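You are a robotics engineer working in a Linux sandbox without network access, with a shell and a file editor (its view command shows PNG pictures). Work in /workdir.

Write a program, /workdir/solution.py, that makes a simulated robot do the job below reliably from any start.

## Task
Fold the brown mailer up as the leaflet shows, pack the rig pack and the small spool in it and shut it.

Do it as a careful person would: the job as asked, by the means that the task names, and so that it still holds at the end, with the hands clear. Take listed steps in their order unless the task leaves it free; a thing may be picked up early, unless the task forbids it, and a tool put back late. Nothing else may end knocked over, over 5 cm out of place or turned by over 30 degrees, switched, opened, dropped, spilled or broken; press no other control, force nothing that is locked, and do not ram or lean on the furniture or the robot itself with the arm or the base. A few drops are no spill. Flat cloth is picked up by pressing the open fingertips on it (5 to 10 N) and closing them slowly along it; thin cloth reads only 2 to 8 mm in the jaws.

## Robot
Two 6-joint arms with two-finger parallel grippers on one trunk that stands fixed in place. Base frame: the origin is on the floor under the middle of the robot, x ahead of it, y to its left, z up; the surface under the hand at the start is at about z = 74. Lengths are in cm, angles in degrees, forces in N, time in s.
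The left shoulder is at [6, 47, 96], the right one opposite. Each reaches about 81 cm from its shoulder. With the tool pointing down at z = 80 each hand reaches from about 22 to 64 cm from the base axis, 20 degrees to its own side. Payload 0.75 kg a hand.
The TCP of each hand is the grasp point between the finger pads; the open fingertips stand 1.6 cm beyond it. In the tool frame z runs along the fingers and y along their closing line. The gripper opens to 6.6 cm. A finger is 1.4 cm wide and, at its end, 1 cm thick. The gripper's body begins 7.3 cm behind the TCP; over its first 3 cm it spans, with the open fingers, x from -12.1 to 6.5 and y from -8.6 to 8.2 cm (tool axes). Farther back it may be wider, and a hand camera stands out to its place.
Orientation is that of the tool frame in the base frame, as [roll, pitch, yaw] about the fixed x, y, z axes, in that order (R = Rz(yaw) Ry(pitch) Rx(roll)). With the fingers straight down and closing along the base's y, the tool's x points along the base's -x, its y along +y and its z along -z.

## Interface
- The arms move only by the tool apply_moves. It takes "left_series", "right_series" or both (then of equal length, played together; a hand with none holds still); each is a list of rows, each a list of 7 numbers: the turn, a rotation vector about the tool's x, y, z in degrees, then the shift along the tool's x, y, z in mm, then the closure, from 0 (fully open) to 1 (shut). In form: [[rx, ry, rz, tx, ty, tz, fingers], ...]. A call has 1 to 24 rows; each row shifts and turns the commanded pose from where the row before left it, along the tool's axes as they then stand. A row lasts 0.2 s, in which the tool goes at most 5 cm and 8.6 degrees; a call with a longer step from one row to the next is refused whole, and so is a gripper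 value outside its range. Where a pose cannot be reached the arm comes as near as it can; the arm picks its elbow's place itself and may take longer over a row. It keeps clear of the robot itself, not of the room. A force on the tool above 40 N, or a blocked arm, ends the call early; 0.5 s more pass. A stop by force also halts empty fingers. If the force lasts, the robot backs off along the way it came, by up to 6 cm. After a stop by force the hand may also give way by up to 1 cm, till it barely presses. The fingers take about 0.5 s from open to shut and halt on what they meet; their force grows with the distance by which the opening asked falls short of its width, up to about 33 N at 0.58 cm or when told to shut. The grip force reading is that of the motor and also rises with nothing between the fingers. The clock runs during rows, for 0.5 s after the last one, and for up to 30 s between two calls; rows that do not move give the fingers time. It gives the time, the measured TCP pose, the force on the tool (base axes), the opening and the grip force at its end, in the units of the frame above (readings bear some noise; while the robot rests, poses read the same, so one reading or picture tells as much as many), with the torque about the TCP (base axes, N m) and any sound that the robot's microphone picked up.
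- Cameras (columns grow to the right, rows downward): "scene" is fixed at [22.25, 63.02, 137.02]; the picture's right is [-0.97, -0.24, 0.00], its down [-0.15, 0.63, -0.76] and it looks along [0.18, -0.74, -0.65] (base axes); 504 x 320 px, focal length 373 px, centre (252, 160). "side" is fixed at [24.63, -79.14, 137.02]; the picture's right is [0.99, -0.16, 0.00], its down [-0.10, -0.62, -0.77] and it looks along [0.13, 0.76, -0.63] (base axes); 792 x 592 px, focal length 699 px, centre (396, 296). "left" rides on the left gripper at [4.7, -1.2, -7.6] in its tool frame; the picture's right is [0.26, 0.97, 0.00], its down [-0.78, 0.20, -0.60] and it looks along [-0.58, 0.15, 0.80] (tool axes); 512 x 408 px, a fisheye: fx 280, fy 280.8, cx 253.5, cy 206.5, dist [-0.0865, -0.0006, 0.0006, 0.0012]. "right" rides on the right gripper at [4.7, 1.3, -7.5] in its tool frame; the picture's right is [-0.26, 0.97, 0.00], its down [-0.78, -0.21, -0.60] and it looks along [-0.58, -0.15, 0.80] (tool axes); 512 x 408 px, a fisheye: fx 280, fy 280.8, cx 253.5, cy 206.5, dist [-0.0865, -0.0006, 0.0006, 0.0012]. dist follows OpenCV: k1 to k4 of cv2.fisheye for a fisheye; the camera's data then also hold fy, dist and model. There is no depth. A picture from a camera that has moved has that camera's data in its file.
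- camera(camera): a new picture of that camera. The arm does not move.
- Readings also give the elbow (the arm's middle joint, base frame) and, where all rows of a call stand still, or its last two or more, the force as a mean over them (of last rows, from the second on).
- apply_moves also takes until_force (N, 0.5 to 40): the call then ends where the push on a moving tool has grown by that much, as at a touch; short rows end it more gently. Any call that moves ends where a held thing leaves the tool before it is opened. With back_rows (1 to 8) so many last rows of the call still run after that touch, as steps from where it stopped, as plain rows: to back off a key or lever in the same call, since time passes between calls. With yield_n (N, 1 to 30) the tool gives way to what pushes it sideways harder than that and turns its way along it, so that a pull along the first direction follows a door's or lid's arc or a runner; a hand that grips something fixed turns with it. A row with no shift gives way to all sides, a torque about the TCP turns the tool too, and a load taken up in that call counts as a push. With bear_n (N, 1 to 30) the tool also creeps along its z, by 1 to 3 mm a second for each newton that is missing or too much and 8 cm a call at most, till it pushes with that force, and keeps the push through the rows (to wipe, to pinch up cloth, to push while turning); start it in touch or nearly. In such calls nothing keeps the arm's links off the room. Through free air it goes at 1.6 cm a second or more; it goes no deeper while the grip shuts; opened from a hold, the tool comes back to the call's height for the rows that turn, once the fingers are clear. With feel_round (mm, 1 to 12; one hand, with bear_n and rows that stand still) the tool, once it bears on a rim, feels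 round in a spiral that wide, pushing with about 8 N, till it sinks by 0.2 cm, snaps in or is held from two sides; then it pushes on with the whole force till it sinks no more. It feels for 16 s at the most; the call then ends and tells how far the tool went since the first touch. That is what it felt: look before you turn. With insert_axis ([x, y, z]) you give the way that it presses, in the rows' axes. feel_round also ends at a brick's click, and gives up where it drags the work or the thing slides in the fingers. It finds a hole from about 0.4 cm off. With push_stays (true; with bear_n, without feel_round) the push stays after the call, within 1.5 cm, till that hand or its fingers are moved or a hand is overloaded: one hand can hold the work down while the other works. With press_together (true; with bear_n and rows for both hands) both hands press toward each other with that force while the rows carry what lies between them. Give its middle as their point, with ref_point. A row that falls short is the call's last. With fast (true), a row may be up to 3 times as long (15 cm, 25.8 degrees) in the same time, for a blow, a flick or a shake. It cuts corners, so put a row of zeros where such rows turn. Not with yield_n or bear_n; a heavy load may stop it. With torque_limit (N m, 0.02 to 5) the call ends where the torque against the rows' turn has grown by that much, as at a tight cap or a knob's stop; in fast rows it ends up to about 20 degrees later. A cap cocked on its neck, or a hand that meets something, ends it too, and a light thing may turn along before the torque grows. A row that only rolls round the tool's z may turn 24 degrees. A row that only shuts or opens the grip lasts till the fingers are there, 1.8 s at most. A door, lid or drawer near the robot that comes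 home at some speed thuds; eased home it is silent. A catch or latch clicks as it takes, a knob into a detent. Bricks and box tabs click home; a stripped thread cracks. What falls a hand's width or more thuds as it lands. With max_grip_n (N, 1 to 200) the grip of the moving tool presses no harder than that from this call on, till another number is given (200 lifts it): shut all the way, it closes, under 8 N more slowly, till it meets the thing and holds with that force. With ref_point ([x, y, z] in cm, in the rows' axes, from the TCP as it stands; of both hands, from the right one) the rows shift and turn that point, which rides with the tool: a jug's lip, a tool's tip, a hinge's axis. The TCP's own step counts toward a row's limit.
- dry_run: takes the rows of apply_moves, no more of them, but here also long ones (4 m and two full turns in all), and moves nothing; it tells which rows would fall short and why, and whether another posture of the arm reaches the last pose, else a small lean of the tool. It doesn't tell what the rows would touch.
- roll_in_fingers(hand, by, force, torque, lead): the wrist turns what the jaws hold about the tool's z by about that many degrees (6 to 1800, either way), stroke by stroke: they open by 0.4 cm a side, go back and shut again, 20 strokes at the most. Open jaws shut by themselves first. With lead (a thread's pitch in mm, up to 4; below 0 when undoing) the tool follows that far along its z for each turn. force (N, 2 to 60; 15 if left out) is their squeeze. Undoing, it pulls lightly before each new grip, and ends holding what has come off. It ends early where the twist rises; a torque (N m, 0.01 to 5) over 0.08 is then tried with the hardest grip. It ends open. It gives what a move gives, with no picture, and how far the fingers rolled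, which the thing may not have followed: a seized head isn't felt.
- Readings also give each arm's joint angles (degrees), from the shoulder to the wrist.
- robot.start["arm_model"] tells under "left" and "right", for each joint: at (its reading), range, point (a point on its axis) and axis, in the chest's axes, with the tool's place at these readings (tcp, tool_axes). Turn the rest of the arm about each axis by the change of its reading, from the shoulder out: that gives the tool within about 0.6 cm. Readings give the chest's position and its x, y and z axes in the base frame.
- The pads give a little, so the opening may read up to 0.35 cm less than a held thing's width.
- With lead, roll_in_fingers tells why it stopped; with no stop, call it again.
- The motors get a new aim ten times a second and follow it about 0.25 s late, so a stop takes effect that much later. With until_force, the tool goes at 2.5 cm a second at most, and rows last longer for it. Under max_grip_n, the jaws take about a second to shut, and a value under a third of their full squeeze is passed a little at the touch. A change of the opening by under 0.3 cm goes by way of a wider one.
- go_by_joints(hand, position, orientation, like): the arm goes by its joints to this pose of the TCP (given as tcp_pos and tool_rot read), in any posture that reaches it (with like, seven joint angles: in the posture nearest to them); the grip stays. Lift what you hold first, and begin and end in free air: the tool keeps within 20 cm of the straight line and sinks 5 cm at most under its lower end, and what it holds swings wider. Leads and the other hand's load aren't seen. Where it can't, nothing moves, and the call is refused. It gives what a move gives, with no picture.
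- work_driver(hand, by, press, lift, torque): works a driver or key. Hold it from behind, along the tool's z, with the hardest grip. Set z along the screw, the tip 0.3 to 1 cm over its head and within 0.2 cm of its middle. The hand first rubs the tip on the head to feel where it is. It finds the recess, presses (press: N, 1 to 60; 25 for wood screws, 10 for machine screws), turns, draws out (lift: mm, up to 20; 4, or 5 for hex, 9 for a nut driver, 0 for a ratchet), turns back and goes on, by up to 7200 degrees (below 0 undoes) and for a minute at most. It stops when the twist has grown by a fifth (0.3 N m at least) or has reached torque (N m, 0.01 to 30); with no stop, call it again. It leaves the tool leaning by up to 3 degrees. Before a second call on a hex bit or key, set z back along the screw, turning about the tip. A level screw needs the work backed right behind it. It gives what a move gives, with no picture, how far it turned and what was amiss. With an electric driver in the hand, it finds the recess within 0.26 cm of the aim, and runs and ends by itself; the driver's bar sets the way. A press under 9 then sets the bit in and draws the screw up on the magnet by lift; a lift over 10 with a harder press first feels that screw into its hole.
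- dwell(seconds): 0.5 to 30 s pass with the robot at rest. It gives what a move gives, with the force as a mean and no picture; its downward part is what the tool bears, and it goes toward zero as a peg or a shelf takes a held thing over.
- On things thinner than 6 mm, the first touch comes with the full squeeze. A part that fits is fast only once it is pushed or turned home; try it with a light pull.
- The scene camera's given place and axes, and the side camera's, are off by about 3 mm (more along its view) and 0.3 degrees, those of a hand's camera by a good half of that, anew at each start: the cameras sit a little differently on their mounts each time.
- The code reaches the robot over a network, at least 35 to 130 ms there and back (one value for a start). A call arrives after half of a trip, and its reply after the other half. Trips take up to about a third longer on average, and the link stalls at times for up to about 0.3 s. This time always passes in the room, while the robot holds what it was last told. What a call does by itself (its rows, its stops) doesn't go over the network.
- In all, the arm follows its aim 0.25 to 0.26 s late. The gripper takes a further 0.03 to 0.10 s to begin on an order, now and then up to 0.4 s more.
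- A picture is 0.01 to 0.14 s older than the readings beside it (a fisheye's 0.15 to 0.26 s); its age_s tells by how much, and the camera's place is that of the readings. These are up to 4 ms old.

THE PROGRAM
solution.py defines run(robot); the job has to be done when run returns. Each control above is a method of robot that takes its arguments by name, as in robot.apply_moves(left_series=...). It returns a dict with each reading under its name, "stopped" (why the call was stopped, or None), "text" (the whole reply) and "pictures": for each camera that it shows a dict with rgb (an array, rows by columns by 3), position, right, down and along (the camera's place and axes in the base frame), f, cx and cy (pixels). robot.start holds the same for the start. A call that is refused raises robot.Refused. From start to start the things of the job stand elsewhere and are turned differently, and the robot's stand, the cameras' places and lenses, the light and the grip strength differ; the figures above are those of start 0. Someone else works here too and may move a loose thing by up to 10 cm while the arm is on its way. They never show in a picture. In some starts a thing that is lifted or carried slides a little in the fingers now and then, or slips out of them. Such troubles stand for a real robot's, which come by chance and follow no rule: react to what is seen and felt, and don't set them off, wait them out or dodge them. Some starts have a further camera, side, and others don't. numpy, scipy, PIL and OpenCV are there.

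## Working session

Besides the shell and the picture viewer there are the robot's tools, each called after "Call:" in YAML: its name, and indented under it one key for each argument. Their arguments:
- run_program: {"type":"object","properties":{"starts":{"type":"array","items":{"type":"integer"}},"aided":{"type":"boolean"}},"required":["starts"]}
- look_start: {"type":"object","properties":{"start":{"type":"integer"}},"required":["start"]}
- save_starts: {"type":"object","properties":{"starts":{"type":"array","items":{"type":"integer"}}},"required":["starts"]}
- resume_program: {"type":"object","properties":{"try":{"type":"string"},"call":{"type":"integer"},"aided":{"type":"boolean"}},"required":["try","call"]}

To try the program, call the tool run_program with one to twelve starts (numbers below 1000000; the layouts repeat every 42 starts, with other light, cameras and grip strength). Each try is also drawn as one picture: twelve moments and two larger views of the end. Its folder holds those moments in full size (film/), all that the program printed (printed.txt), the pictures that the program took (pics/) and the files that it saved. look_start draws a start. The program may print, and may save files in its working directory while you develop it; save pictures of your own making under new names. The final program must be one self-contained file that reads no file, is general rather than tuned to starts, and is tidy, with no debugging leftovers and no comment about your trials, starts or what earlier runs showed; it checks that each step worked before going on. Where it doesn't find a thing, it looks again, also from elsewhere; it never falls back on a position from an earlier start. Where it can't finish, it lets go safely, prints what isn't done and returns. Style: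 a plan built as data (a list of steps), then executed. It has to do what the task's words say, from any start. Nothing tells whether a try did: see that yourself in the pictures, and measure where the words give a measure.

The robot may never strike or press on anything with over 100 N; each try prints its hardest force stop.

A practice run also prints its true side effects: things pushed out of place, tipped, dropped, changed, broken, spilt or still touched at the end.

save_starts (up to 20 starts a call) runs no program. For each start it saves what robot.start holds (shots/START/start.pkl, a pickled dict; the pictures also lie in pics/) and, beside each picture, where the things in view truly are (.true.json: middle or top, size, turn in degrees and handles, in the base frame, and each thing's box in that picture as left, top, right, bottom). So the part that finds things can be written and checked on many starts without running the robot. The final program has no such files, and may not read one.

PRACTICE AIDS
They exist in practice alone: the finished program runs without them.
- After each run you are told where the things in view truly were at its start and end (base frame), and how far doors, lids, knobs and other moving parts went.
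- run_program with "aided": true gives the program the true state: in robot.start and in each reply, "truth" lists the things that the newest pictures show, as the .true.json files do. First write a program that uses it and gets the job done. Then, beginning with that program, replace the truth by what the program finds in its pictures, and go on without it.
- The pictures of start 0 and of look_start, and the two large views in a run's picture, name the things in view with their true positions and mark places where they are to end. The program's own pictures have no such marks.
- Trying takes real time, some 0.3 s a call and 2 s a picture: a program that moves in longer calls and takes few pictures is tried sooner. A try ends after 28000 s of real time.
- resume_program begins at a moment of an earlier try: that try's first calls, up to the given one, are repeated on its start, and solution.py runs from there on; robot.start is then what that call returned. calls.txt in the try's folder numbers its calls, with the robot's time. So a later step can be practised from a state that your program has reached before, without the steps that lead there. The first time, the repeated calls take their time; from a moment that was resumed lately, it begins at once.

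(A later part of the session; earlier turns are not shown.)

```bash
cd /workdir && ls && cat core.py
```

```text
__pycache__
ck
core.py
dev.py
exp.py
last.sh
pics
runs
shots
solution.py
start0
tools
view
import numpy as np, cv2, pickle
from scipy.spatial.transform import Rotation as Rot
from scipy.optimize import least_squares
from scipy.ndimage import map_coordinates
np.set_printoptions(precision=2,suppress=True,linewidth=170)
EX,EY,EZ=np.eye(3)
TABLE=74.0
def unit(v): v=np.asarray(v,float); return v/np.linalg.norm(v)
def turn(vec):
    return cv2.Rodrigues(np.radians(np.asarray(vec,float)))[0]
def rot(axis,deg): return turn(unit(axis)*deg)
def rv(R): return np.degrees(Rot.from_matrix(R).as_rotvec())
def frame(z,y):
    z=unit(z); y=np.asarray(y,float); y=unit(y-z*(y@z)); return np.column_stack([np.cross(y,z),y,z])
def sind(a): return np.sin(np.radians(a))
def cosd(a): return np.cos(np.radians(a))
def wrap(a): return (a+180)%360-180
SH={'left':np.array([6,47,96.]),'right':np.array([6,-47,96.])}
SIGN={'left':-1,'right':1}
TOOL=np.array([[0,0,1.],[0,1,0],[-1,0,0]])
LO=np.array([-175,-104,2,-175,-105,-175.]);HI=np.array([175,70,178,175,126,175.])
TIP=1.6
def fk(h,q):
    s=SIGN[h]; A=turn(EZ*s*q[0]); e=SH[h]+A@turn(EY*q[1])@[5.955,0,30]; B=A@turn(EY*(q[1]+q[2]-90)); w=e+B@[30,0,0]
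    R=B@turn(EX*s*q[3])@turn(EY*q[4])@turn(EX*s*q[5])@TOOL
    return w+19.97*R[:,2],R
def ik(h,p,R,near=None):
    s=SIGN[h]; w=np.asarray(p)-19.97*R[:,2]-SH[h]; az=np.degrees(np.arctan2(w[1],w[0])); r=np.hypot(w[0],w[1]); D=np.linalg.norm(w); L=30.585
    if D>60.55: return None
    q2=90-11.227-np.degrees(np.arctan2(w[2],r)+np.arccos((L*L+D*D-900)/(2*L*D)))
    q4=191.227-np.degrees(np.arccos((L*L+900-D*D)/(2*L*30)))
    M=(turn(EZ*az)@turn(EY*(q2+q4-90))).T@R@TOOL.T
    b=np.degrees(np.arccos(np.clip(M[0,0],-1,1))); a=np.degrees(np.arctan2(M[1,0],-M[2,0])); c=np.degrees(np.arctan2(M[0,1],M[0,2]))
    sols=[np.array([s*az,q2,q4,s*a,b,s*c]),np.array([s*az,q2,q4,wrap(s*a+180),-b,wrap(s*c+180)])]
    return sols[0] if near is None else min(sols,key=lambda q:abs(q-near).sum())
def read_pose(r,h): return np.array(r[h+'_tcp_pos']), Rot.from_euler('xyz',r[h+'_tool_rot'],degrees=True).as_matrix()
def read_joints(r,h):
    q=np.delete(np.array(r[h+'_joint angles']),2); return q
def project(c,P):
    q=(np.asarray(P)-c['position'])@np.array([c['right'],c['down'],c['along']]).T
    if c.get('model')=='fisheye':
        r=np.hypot(q[...,0],q[...,1])+1e-9; th=np.minimum(np.arctan2(r,q[...,2]),1.6); k=c['dist']; t2=th*th
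        d=th*(1+t2*(k[0]+t2*(k[1]+t2*(k[2]+t2*k[3]))))/r
        return np.stack([c['cx']+c['f']*d*q[...,0],c['cy']+c['fy']*d*q[...,1]],-1)
    z=np.maximum(q[...,2],1e-3)
    return np.stack([c['cx']+c['f']*q[...,0]/z,c['cy']+c['f']*q[...,1]/z],-1)
def moved(c,shift,R,about):
    o=dict(c); o['position']=about+R@(c['position']-about)+shift
    for k in('right','down','along'): o[k]=R@c[k]
    return o

class Arm:
    def __init__(s,name,r):
        s.name=name; s.cal=np.zeros(12); s.grip=0.
        s.aim=read_pose(r,name); s.q=read_joints(r,name); s.want=s.q.copy(); s.dir=np.zeros(6)
        s.edge=np.array([[-.18,-.6,-.5,-.3,-.25,-.3],[.18,1.6,.55,.3,.35,.3]]); s.seen=np.ones((2,6))
    def true(s,q,cal=None):
        "fingertip point and tool axes at the read joint angles q"
        cal=s.cal if cal is None else cal
        p,R=fk(s.name,q+cal[:6]); return p+cal[6:9]+TIP*R[:,2],R
    def solve(s,p,R,near=None):
        q=ik(s.name,p-s.cal[6:9]-TIP*R[:,2],R,None if near is None else near+s.cal[:6])
        if q is None: return None
        q=q-s.cal[:6]
        return q if (q>LO+1).all() and (q<HI-1).all() else None
    @property
    def goal(s): return s.true(s.want)
    @property
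    def now(s): return s.true(s.q)
    def load(s,q):
        p,_=fk(s.name,q); e=30.585*sind(q[1]+11.2); w=e+30*sind(q[1]+q[2])
        return (e+w)/70
    def lag(s,q,d):
        "expected reading minus command for joints that last moved in direction d"
        e=s.edge.copy(); e[1,1]*=.3+.7*s.load(q)
        return e[0]*(1+d)/2+e[1]*(1-d)/2
    push=np.zeros(3)
    def commands(s,path):
        out=[]; at=s.q.copy(); d=s.dir.copy()
        for q,_,F in path:
            dq=q-at; mv=abs(dq)>.08
            d=np.where(mv,np.sign(dq),d); at=np.where(mv,q,at)
            out.append((q-s.lag(q,d)+(jacobian(s.name,q)[:3].T@F*1.8/np.pi/KP if F.any() else 0),d.copy()))
        return out

class Rig:
    def __init__(s,robot):
        s.robot=robot; s.r=robot.start; s.arms={h:Arm(h,s.r) for h in SH}; s.calls=0; s.log=[]
        s.L,s.R=s.arms['left'],s.arms['right']
    def __getstate__(s):
        return {k:v for k,v in s.__dict__.items() if k not in('robot','log')}
    def take(s,r):
        s.calls+=1; s.r={k:v for k,v in r.items() if k!='pictures'}
        for h,a in s.arms.items():
            q=read_joints(r,h); fine=ik(h,*read_pose(r,h),q)
            a.q=fine if fine is not None and abs(fine-q).max()<.3 else q
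        extra=[l for l in r['text'].split('\n') if not l.startswith(('time','left_','right_','chest','left joints','right joints','stops so far'))]
        if extra or r['stopped']: print('   !!',r['stopped'],extra)
    def jump(s,a,p,R):
        q=a.solve(np.asarray(p,float),R); pc,Rc=fk(a.name,q)
        s.take(s.robot.go_by_joints(hand=a.name,position=pc.tolist(),orientation=Rot.from_matrix(Rc).as_euler('xyz',degrees=True).tolist(),like=np.insert(q,2,0).tolist()))
        a.aim=(pc,Rc); a.want=q; a.dir=np.zeros(6); a.push=np.zeros(3)
    def line(s,a,ways,step=3.,ang=6.):
        "joint rows through the fingertip poses ways"
        p,R=a.goal; g=a.grip; q=a.want; F=a.push; out=[]
        for w in ways:
            if not isinstance(w,dict): w=dict(zip(('p','R','grip','step'),w))
            get=lambda k,d:d if w.get(k) is None else w[k]
            p1,R1,g1,F1=np.asarray(get('p',p),float),get('R',R),get('grip',g),np.asarray(get('push',F),float)
            v=rv(R.T@R1); n=int(max(get('rows',1),np.ceil(np.linalg.norm(p1-p)/get('step',step)-1e-6),np.ceil(np.linalg.norm(v)/ang-1e-6)))
            for i in range(1,n+1):
                q=a.solve(p+(p1-p)*i/n,R@turn(v*i/n),q)
                if q is None: raise RuntimeError(f'{a.name} out of reach {p+(p1-p)*i/n}')
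                out.append((q,g1,F+(F1-F)*i/n))
            p,R,g,F=p1,R1,g1,F1
        return out
    def play(s,paths,free=False,**kw):
        n=max(len(p) for p in paths.values())
        paths={a:p+[p[-1]]*(n-len(p)) for a,p in paths.items()}
        cmds={a:a.commands(p) for a,p in paths.items()}
        rows={a:[] for a in paths}; marks=[]; aim={a:a.aim for a in paths}
        for i in range(n):
            to={a:fk(a.name,cmds[a][i][0]) for a in paths}
            k=int(np.ceil(max([1e-3]+[max(np.linalg.norm(to[a][0]-aim[a][0])/4.9,np.linalg.norm(rv(aim[a][1].T@to[a][1]))/8.5) for a in paths])))
            for j in range(k):
                for a in paths:
                    p,R=aim[a]; v=rv(R.T@to[a][1])/(k-j); d=(to[a][0]-p)/(k-j)
                    rows[a].append([float(x) for x in(*v,*(R.T@d*10),paths[a][i][1])]); aim[a]=(p+d,R@turn(v))
                marks.append((i,dict(aim)))
        for b in range(0,len(marks),24):
            before={a:a.q for a in paths}
            s.take(s.robot.apply_moves(**{a.name+'_series':rows[a][b:b+24] for a in paths},**kw))
            i,aims=marks[min(b+23,len(marks)-1)]
            for a in paths:
                a.aim=aims[a]; a.want,a.grip,a.push=paths[a][i]; a.dir=cmds[a][i][1]
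                s.log.append((a.name,free,a.want,cmds[a][i][0],a.q,a.dir,s.r[a.name+'_ft_force']))
                if free and b+24>=len(marks):
                    prev=paths[a][i-2][0] if i>=2 else before[a]
                    err=a.q-a.want
                    for j in range(6):
                        if (a.want[j]-prev[j])*a.dir[j]>.4 and abs(err[j])<2:
                            e=int(a.dir[j]<0); a.seen[e,j]+=1; a.edge[e,j]+=err[j]*max(.25,1/a.seen[e,j])
            if 'out of reach' in s.r['text']: raise RuntimeError('fell short')
            if s.r['stopped']:
                for a in paths: a.aim=read_pose(s.r,a.name); a.want=a.q.copy(); a.push=np.zeros(3)
                break
        return s.r
    def go(s,a,*ways,step=3.,ang=6.,free=False,**kw):
        return s.play({a:s.line(a,ways,step,ang)},free,**kw)
    def pic(s,cam):
        c=s.robot.camera(camera=cam); s.calls+=1; s.r['truth']=c.get('truth'); p=c['pictures'][cam]
        if cam in s.arms: p['q']=s.arms[cam].q.copy(); p['hand']=cam
        return p
    def camera_of(s,p,cal=None):
        "the picture's camera at its calibrated place"
        a=s.arms[p['hand']]; cal=a.cal if cal is None else cal
        p0,R0=a.true(p['q'],np.zeros(12)); p1,R1=a.true(p['q'],cal)
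        return moved(p,p1-p0+R1@cal[9:12],R1@R0.T,p0)

HALF=[(0,26.2),(5.1,26.2),(6.2,25.9),(7.0,25.1),(7.3,24),(7.3,21.05),(7.85,21.05),(7.85,20.35),(12.7,18.65),(12.7,15.5),(11.5,13.7),(10.3,12.4),(9,11.55),(8.4,11.2),(8.55,10.8),(10.8,10.65),(13.3,9.2),(13.3,6),(13.1,5.35),(14.7,5.3),(14.7,4.95),(20.95,4.6),(20.95,.95),(21.3,.9),(21.3,-.9),(20.95,-.95),(20.95,-4.6),(14.7,-4.95),(14.7,-5.3),(13.1,-5.35),(13.3,-6),(13.3,-9.15),(10.8,-10.6),(8.55,-10.75),(8.55,-10.95),(1.05,-10.95),(.75,-10.2),(0,-9.9)]
OUT=np.array(HALF+[(-x,y) for x,y in HALF[-2:0:-1]],float)
def samples(step=.5):
    P=[];N=[]
    for a,b in zip(OUT,np.roll(OUT,-1,0)):
        L=np.linalg.norm(b-a); n=int(L/step)
        if L<1: continue
        t=(b-a)/L
        for k in range(n): P.append([*(a+(b-a)*(k+.5)/n),0]); N.append([-t[1],t[0],0])
    return np.array(P),np.array(N)
P2,N2=samples()
def brownness(rgb):
    im=cv2.GaussianBlur(rgb.astype(np.float32),(0,0),.8)
    return (im[...,0]-im[...,2])/(im.sum(-1)+30), im.sum(-1)
def fit_flat(c,pose,about,ranges=(34,26,18,12,8,5,3,3)):
    Rz=turn(EZ*pose[2]); N=N2@Rz.T; P=P2@Rz.T+[pose[0],pose[1],TABLE+.3]
    P[:,2]-=.25*(((c['position']-P)*N).sum(1)>0)
    f,lum=brownness(c['rgb']); x=np.zeros(6); dark=.55*np.percentile(lum,70)
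    cam=lambda x:moved(c,x[:3],turn(x[3:]),about)
    for rng in ranges:
        m=cam(x); u=project(m,P); T=np.cross(N,EZ); t=project(m,P+T*.1)-u; n=np.c_[-t[:,1],t[:,0]]; n/=np.linalg.norm(n,axis=1,keepdims=True)+1e-9
        n*=np.sign((n*(project(m,P+N*.1)-u)).sum(1))[:,None]
        s=np.arange(-rng-3,rng+3.01,.5); uv=u[:,None]+n[:,None]*s[None,:,None]
        F=map_coordinates(f,[uv[...,1],uv[...,0]],order=1,cval=np.nan); L=map_coordinates(lum,[uv[...,1],uv[...,0]],order=1,cval=0)
        G=np.nan_to_num(np.where((L[:,12:]>dark)&(L[:,:-12]>dark),F[:,3:-9]-F[:,9:-3],0)); k=G.argmax(1); ok=(G.max(1)>.06)&((P-m['position'])@m['along']>1)
        w=np.maximum(G-.6*G.max(1,keepdims=True),0)*(abs(np.arange(G.shape[1])-k[:,None])<=5)
        tgt=u+n*((w*s[6:-6]).sum(1)/(w.sum(1)+1e-9))[:,None]
        res=lambda x:np.r_[((project(cam(x),P[ok])-tgt[ok])*n[ok]).sum(1),x[:3]/2,x[3:]/10]
        r=least_squares(res,x,loss='cauchy',f_scale=max(.7,rng/5)); x=r.x
    e=abs(res(x)[:-6])
    return cam(x),int((e<1).sum()),np.linalg.inv(r.jac.T@r.jac)
def axes(c): return np.array([c['right'],c['down'],c['along']]).T
def calibrate(rig,a,shots):
    "shots: (picture, true camera, covariance)"
    sd=np.array([2,1,1,4,4,4,.7,.7,.7,.18,.18,.18])
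    def res(cal,w=True):
        out=[]
        for p,c,cov in shots:
            m=rig.camera_of(p,cal); tip=a.true(p['q'],cal)[0]; D=axes(c)@axes(m).T
            e=np.r_[c['position']+D@(tip-m['position'])-tip,rv(D)]
            out.append(np.linalg.solve(np.linalg.cholesky(cov*2+np.diag([.1]*3+[.3]*3)**2),e) if w else e)
        return np.r_[np.ravel(out),cal/sd] if w else np.array(out)
    a.cal=least_squares(res,a.cal,loss='soft_l1',f_scale=2).x
    return res(a.cal,False)

def jacobian(h,q):
    p,R=fk(h,q); J=np.zeros((6,6))
    for j in range(6):
        e=np.zeros(6); e[j]=.01; p1,R1=fk(h,q+e); J[:,j]=np.r_[p1-p,rv(R1@R.T)]/.01
    return J
KP=np.array([2.6,4.6,5.5,.9,1.3,.5])
def drop(R,grip=1):
    "how far the lowest corner of the fingertips lies under their middle"
    return .67*abs(R[2,0])+(.8+3.4*(1-grip))*abs(R[2,1])
def torques(a,F):
    return (jacobian(a.name,a.q)[:3].T@F)*180/np.pi/100
def raw(rig,cmds,still=2):
    ser={}
    for a,q in cmds.items():
        p,R=a.aim; p1,R1=fk(a.name,q)
        ser[a.name+'_series']=[[float(x) for x in(*rv(R.T@R1),*(R.T@(p1-p)*10),a.grip)]]+[[0,0,0,0,0,0,float(a.grip)]]*still
        a.aim=(p1,R1)
    rig.take(rig.robot.apply_moves(**ser))
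    for a in cmds:
        if rig.r['stopped']: a.aim=read_pose(rig.r,a.name)
        a.want=a.q.copy()
def force(rig,a): return np.array(rig.r.get(a.name+'_mean force') or rig.r[a.name+'_ft_force'])
def press(rig,a,F,tries=4,tol=3):
    F=np.asarray(F,float)
    q=a.q-a.lag(a.q,np.zeros(6))+torques(a,F)/KP+[0,.4,.1,0,0,0]
    for i in range(tries):
        raw(rig,{a:q}); e=F+force(rig,a)
        print('   press',force(rig,a),a.now[0])
        if np.linalg.norm(e)<tol: break
        q=q+torques(a,e*min(1,8/np.linalg.norm(e)))/KP*.8
def both(rig,ways,**kw):
    return rig.play({a:rig.line(a,w) for a,w in ways.items()},**kw)
```

```bash
cd /workdir && cat exp.py && cat solution.py && cat last.sh && cat tools/common.py && ls runs | tail -30
```

```text
from core import *
import os
class Box:
    def __init__(s,pose): s.pose=np.array(pose,float)
    @property
    def R(s): return turn(EZ*s.pose[2])
    def at(s,x,y,z): return s.R@[x,y,z]+[s.pose[0],s.pose[1],TABLE]
    def local(s,p): return s.R.T@(p-[s.pose[0],s.pose[1],TABLE])
    def tool(s,az,tilt,spin):
        "hand leaning by tilt toward the mailer-frame azimuth az; spin = azimuth of tool y before the lean"
        R0=frame(-EZ,[cosd(spin),sind(spin),0])
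        return s.R@turn(np.array([-sind(az),cosd(az),0])*tilt)@R0
def truth(rig):
    return {t['name']:t for t in rig.r.get('truth') or []}
def boxtruth(rig):
    m=truth(rig)['brown mailer']; return Box([*m['centre'][:2],m['yaw']])
def show(rig,a,box,tag=''):
    T=truth(rig); m=T.get('brown mailer')
    ang={''.join(w[0] for w in n[13:].split()):t['now'] for n,t in T.items() if 'now' in t and abs(t['now'])>0.9}
    print(tag,a.name[0],'want',box.local(a.goal[0]),'is',box.local(a.now[0]),'F',(box.R.T@rig.r[a.name+'_ft_force']).round(0),ang,(box.local(np.array(m['centre'])).round(1),round(m['yaw']-box.pose[2]),m['tilt']) if m else '')
def save(rig,name,**kw):
    pickle.dump((rig,kw),open(f'/workdir/ck/{name}.pkl','wb')); print('CHECKPOINT',name,'call',rig.calls)
def load(robot,name):
    rig,kw=pickle.load(open(f'/workdir/ck/{name}.pkl','rb')); rig.robot=robot; rig.log=[]; return rig,kw
def survey(rig,box):
    for a,o,sg in ((rig.L,rig.R,1),(rig.R,rig.L,-1)):
        az=180 if sg>0 else 0; shots=[]
        rig.jump(o,[32,-sg*38,100],frame(-EZ,EY))
        for k,(x,y,z,daz,tilt,spin) in enumerate([(9,-4,16,0,15,180),(8,-4,9,0,40,180),(5,-6,14,50,30,150),(12,-2,11,-40,30,210),(10,-5,12,20,25,230),(12,-3,15,0,35,130)]):
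            p,R=box.at(-sg*x,y,z),box.tool(az+sg*daz,tilt,spin)
            if k==0: rig.jump(a,p,R)
            else: rig.go(a,(p,R,0),free=True); show(rig,a,box)
            pic=rig.pic(a.name); c,n,cov=fit_flat(rig.camera_of(pic),box.pose,a.now[0]); shots.append((pic,c,cov))
            e=calibrate(rig,a,shots); print(n,e[-1])
        print(a.cal,'\n',e,'\n',a.edge)
def angs(rig):
    return {''.join(w[0] for w in n[13:].split()):t['now'] for n,t in truth(rig).items() if 'now' in t}
import sys; sys.path.insert(0,'/workdir')
from exp import *
def run(robot):
    rig,kw=load(robot,'s1'); box=kw['box']; L,R=rig.L,rig.R
    Rt=box.tool(0,0,180); data=[]
    rig.go(L,(box.at(-1,0,4),Rt,1),(box.at(-1,0,1.6),))
    def to(d):
        p,Rr=L.aim; rig.take(robot.apply_moves(left_series=[[0,0,0,*map(float,Rr.T@(box.R@d)*10),1],[0,0,0,0,0,0,1],[0,0,0,0,0,0,1]])); L.aim=(p+box.R@d,Rr)
        c=ik('left',*L.aim,L.q); J=jacobian('left',L.q); F=force(rig,L); T=J[:3].T@F*1.8/np.pi+J[3:].T@rig.r['left_torque']
        print((L.q-c),T,box.local(L.now[0]),(box.R.T@F).round(0)); data.append((L.q,c,T,F))
        return F
    for i in range(9):
        if to([0,0,-.3])[2]>24: break
    for i in range(9): to([0,0,.3])
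    print(rig.r['text'])
#!/bin/bash
d=$(ls -d /workdir/runs/* | tail -1); echo $d; grep -v '^\.\.\.\.' $d/printed.txt | cut -c1-${1:-220}
import json,glob,pickle,numpy as np,cv2
def load(s):
    d=pickle.load(open(f'/workdir/shots/{s}/start.pkl','rb'))
    T={}
    for f in glob.glob(f'/workdir/shots/{s}/pics/*.true.json'):
        for t in json.load(open(f))['things']: T[t['name']]=t
    return d,T
def project(c,P):
    R=np.array([c['right'],c['down'],c['along']]); q=(np.asarray(P)-np.array(c['position']))@R.T
    if c.get('model')=='fisheye':
        r=np.hypot(q[...,0],q[...,1])+1e-9; th=np.arctan2(r,q[...,2]); k=c['dist']; t2=th*th
        d=th*(1+t2*(k[0]+t2*(k[1]+t2*(k[2]+t2*k[3]))))/r
        return np.stack([c['cx']+c['f']*d*q[...,0],c['cy']+c['fy']*d*q[...,1]],-1)
    return np.stack([c['cx']+c['f']*q[...,0]/q[...,2],c['cy']+c['f']*q[...,1]/q[...,2]],-1)
def loadpic(path):
    c=json.load(open(path[:-4]+'.json')); c['rgb']=cv2.imread(path)[...,::-1].copy()
    for k in ('position','right','down','along'): c[k]=np.array(c[k])
    return c
004_start0
005_start0
006_start13
006_start8
007_start0
008_start0
009_start0
010_start0
011_start0
012_start0
013_start0
014_start0
015_start0
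016_start0
017_start0
018_start0
019_start0
020_start0
021_start0
021_start13
021_start20
022_start0
```

View /workdir/start0/pics/000_side.png

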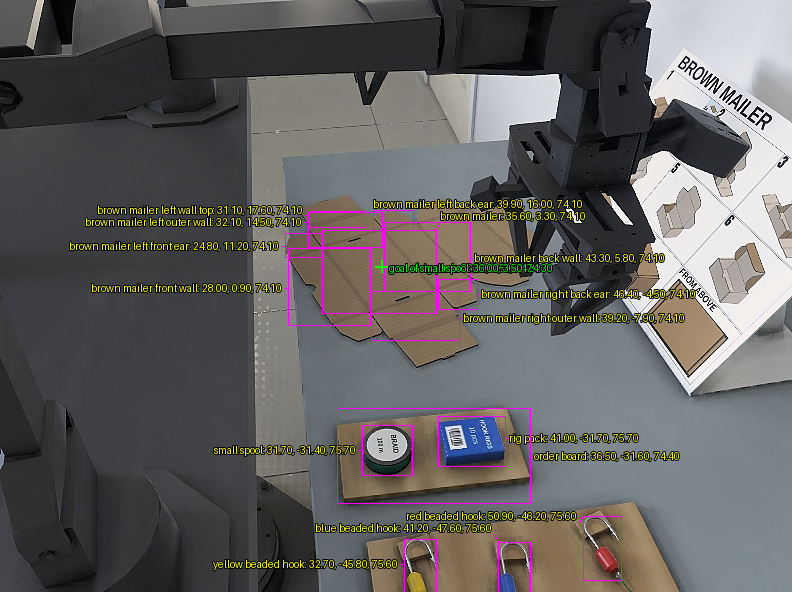

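```bash
cd /workdir && ls view runs/020_start0 runs/020_start0/film && cat runs/020_start0/printed.txt | cut -c1-220 | tail -30; cat shots/0/pics/000_side.true.json | head -c 5000
```

```text
runs/020_start0:
calls.txt
film
film.png
pics
printed.txt
solution.py

runs/020_start0/film:
00_51s.png
01_51s.png
02_57s.png
03_57s.png
04_57s.png
05_63s.png
06_63s.png
07_69s.png
08_69s.png
09_69s.png
10_72s.png
11_72s.png

view:
a.png
b.png
l.png
m1.png
m2.png
mean.npy
 r want [5.8  0.5  0.79] is [5.77 0.4  0.74] F [ 3. -1. 19.] {} (array([-0.3,  0.2,  0.1]), 0, 0)
pre [  1.94 -11.94   0.44] [-1.6 -0.4  1.8] 0.2 0.0 [0. 0.] -81.0 0
in [  2.62 -11.02   0.06] [-10.  -15.5   6.5] 0.1 0.0 [0. 0.] -81.0 0
up [  2.53 -10.77   1.19] [ -2.1 -12.9  -3.4] 11.6 0.0 [0.13 0.18] -82.0 0
up [ 2.09 -8.48  3.28] [-0.5  0.8 -1.3] 6.7 0.0 [0.16 0.38] -83.0 0
up [ 1.98 -7.33  4.2 ] [ 0.4 -0.6 -1.7] 6.7 0.0 [0.15 0.28] -83.0 0
off [  2.33 -11.18   4.14] [ 3.5  2.3 -1.9] 6.7 0.0 [0.13 0.18] -83.0 0
down [  2.46 -11.73   1.86] [-0.1  1.   0.5] 6.7 0.0 [0.13 0.18] -83.0 0
CHECKPOINT s2 call 48
{"time_s": 0.0, "things": [{"name": "brown mailer", "centre": [35.6, 3.3, 74.1], "size": [17.6, 10.3, 0.3], "yaw": -72.0, "tilt": 0, "foot_top_z": [74.0, 74.3], "box": [322, 230, 436, 313]}, {"name": "rig pack", "centre": [41.0, -31.7, 75.7], "size": [5.0, 6.5, 1.7], "yaw": -92.0, "tilt": 0, "foot_top_z": [74.9, 76.6], "box": [438, 416, 505, 466]}, {"name": "brown mailer inside", "top": [36.0, 3.5, 74.3], "size": [13.2, 7.6], "yaw": -72.0}, {"name": "small spool", "centre": [31.7, -31.4, 75.7], "size": [5.4, 5.4, 1.7], "yaw": -92.0, "tilt": 0, "foot_top_z": [74.9, 76.6], "box": [362, 425, 412, 475]}, {"name": "brown mailer back wall", "centre": [43.3, 5.8, 74.1], "moves": "turns", "axis": [0.3, -0.95, 0.0], "pivot":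 [40.5, 4.9, 74.1], "now": -0.0, "shut_open": [90.0, 0.0], "box": [384, 222, 470, 291]}, {"name": "brown mailer front wall", "centre": [28.0, 0.9, 74.1], "moves": "turns", "axis": [-0.3, 0.95, 0.0], "pivot": [30.7, 1.8, 74.1], "now": 0.0, "shut_open": [90.0, 0.0], "box": [288, 248, 370, 325]}, {"name": "brown mailer left outer wall", "centre": [32.1, 14.5, 74.1], "moves": "turns", "axis": [0.95, 0.3, 0.0], "pivot": [33.0, 11.8, 74.1], "now": -0.0, "shut_open": [90.0, 0.0], "box": [308, 212, 382, 247]}, {"name": "blue beaded hook", "centre": [41.2, -47.6, 75.6], "size": [6.7, 3.3, 1.4], "yaw": -96.0, "tilt": 0, "foot_top_z": [74.9, 76.3], "box": [498, 542, 530, 592]}, {"name": "brown mailer left back ear", "centre": [39.9, 16.0, 74.1], "handles": [[39.0, 17.5, 74.1]], "moves": "turns", "axis": [0.95, 0.3, 0.0], "pivot": [40.8, 13.9, 74.1], "now": 0.0, "shut_open": [90.0, 0.0], "box": [373, 210, 413, 230]}, {"name": "brown mailer left front ear", "centre": [24.8, 11.2, 74.1], "handles": [[24.7, 12.9, 74.1]], "moves": "turns", "axis": [0.95, 0.3, 0.0], "pivot": [25.3, 9.0, 74.1], "now": -0.0, "shut_open": [90.0, 0.0], "box": [285, 233, 321, 257]}, {"name": "red beaded hook", "centre": [50.9, -46.2, 75.6], "size": [6.7, 3.3, 1.4], "yaw": -76.0, "tilt": 0, "foot_top_z": [74.9, 76.3], "box": [583, 516, 621, 580]}, {"name": "brown mailer left wall top", "centre": [31.1, 17.6, 74.1], "moves": "turns", "axis": [0.95, 0.3, 0.0], "pivot": [31.2, 17.3, 74.1], "now": -0.0, "shut_open": [90.0, 0.0], "box": [309, 211, 365, 227]}, {"name": "yellow beaded hook", "centre": [32.7, -45.8, 75.6], "size": [6.7, 3.3, 1.4], "yaw": -82.0, "tilt": 0, "foot_top_z": [74.9, 76.3], "box": [404, 539, 436, 592]}, {"name": "brown mailer right outer wall", "centre": [39.2, -7.9, 74.1], "moves": "turns",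 "axis": [-0.95, -0.3, 0.0], "pivot": [38.3, -5.1, 74.1], "now": -0.0, "shut_open": [90.0, 0.0], "box": [371, 291, 459, 340]}, {"name": "order board", "centre": [36.5, -31.6, 74.4], "size": [10.0, 20.0, 0.9], "yaw": -92.0, "tilt": 0, "foot_top_z": [74.0, 74.9], "box": [337, 408, 530, 503]}, {"name": "brown mailer right back ear", "centre": [46.4, -4.5, 74.1], "handles": [[46.5, -6.3, 74.1]], "moves": "turns", "axis": [-0.95, -0.3, 0.0], "pivot": [45.9, -2.3, 74.1], "now": 0.0, "shut_open": [90.0, 0.0], "box": [438, 279, 477, 309]}]}
```

```bash
cd /workdir && python3 -c "
from PIL import Image
im=Image.open('runs/020_start0/film/06_63s.png'); print(im.size)
im=Image.open('runs/020_start0/film.png'); print(im.size)
"; cat runs/020_start0/solution.py; cat tools/mont.py
```

```text
(640, 400)
(1280, 1000)
import sys; sys.path.insert(0,'/workdir')
from exp import *
def run(robot):
    rig,kw=load(robot,'s1'); box=kw['box']; L,R=rig.L,rig.R
    Rt=box.tool(0,38,180); H=np.array([5.8,0.5,.3+drop(Rt,1)])
    rig.go(R,(box.at(*H)+4*EZ,Rt,1),(box.at(*H)+.7*EZ,),free=True)
    rig.go(R,dict(p=box.at(*H),push=[0,0,-16],rows=2)); show(rig,R,box); rig.pic('side'); box=boxtruth(rig)
    tx,ty,X,N=25,6,2.5,10
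    Rt=box.R@rot(EX,ty)@box.R.T@box.tool(180,tx,270); side=Rt[:,1]*np.sign(Rt[:,1]@box.R[:,1])
    low=.67*abs(sind(tx))+.85*sind(ty); at=lambda y,z:box.at(X,y,z+low)+3.3*side
    def rep(tag):
        A=angs(rig); m=truth(rig)['brown mailer']; print(tag,box.local(L.now[0]-3.3*side)-[0,0,low],(box.R.T@rig.r['left_ft_force']).round(1),A.get('fw'),A.get('lfe'),box.local(np.array(m['centre']))[:2],m['yaw'],m['tilt'])
    rig.go(L,(at(-11.6,4),Rt),(at(-11.6,.9),)); rep('pre')
    F=box.R@unit([H[0]-X,H[1]+11,0])*N
    rig.go(L,dict(p=at(-11.4,0),push=[0,0,-1]))
    both(rig,{L:[dict(p=at(-10.95,0),push=F,rows=2)],R:[dict(push=-16*EZ-.6*F,rows=2)]}); rep('in')
    def way(a):
        ft=min(a/15,1)*3
        return dict(p=at(-5.15-5.8*cosd(a),5.8*sind(a)),push=box.R@[2,N*cosd(a)+ft*sind(a),ft*cosd(a)-N*sind(a)])
    rig.go(L,*[way(a) for a in (1,2,3,4,5,6,7,8,10,12,14,17,20)]); rep('up')
    rig.go(L,*[way(a) for a in (23,26,30,34,38)]); rep('up')
    rig.go(L,*[way(a) for a in (42,46,50,55)]); rep('up')
    both(rig,{L:[dict(p=at(-11,4.5),push=0*F,rows=4)],R:[dict(push=-16*EZ-.2*F,rows=4)]}); rep('off')
    rig.go(L,(at(-11.5,2),)); rep('down'); rig.pic('side'); save(rig,'s2',box=box)
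    if angs(rig)['fw']<10: return
    for a in (60,90,105,120,135,150):
        z=min(3.3,4.5*sind(a)); y=-5.3-(5.8*cosd(a) if a<90 else z/np.tan(np.radians(a)))
        rig.go(L,(at(y,z),)); rep('push')
        if a==120: rig.pic('left'); rig.pic('side')
        rig.go(L,(at(-11 if a<100 else -9,2.8),)); rep('back')
    rig.take(robot.dwell(seconds=10)); rep('dwell')
import sys,cv2,numpy as np
def mont(files,cols,out,scale=1.0,labels=None):
    ims=[cv2.imread(f) if isinstance(f,str) else f for f in files]
    h=max(i.shape[0] for i in ims); w=max(i.shape[1] for i in ims)
    rows=(len(ims)+cols-1)//cols
    M=np.zeros((rows*h,cols*w,3),np.uint8)
    for k,i in enumerate(ims):
        i=i.copy()
        if labels: cv2.putText(i,str(labels[k]),(4,18),0,0.6,(0,255,255),2)
        M[(k//cols)*h:(k//cols)*h+i.shape[0],(k%cols)*w:(k%cols)*w+i.shape[1]]=i
    if scale!=1: M=cv2.resize(M,None,fx=scale,fy=scale,interpolation=cv2.INTER_AREA if scale<1 else cv2.INTER_CUBIC)
    cv2.imwrite(out,M)
if __name__=='__main__':
    mont(sys.argv[4:],int(sys.argv[2]),sys.argv[1],float(sys.argv[3]),[f.split('/')[-1][:-4] for f in sys.argv[4:]])
```

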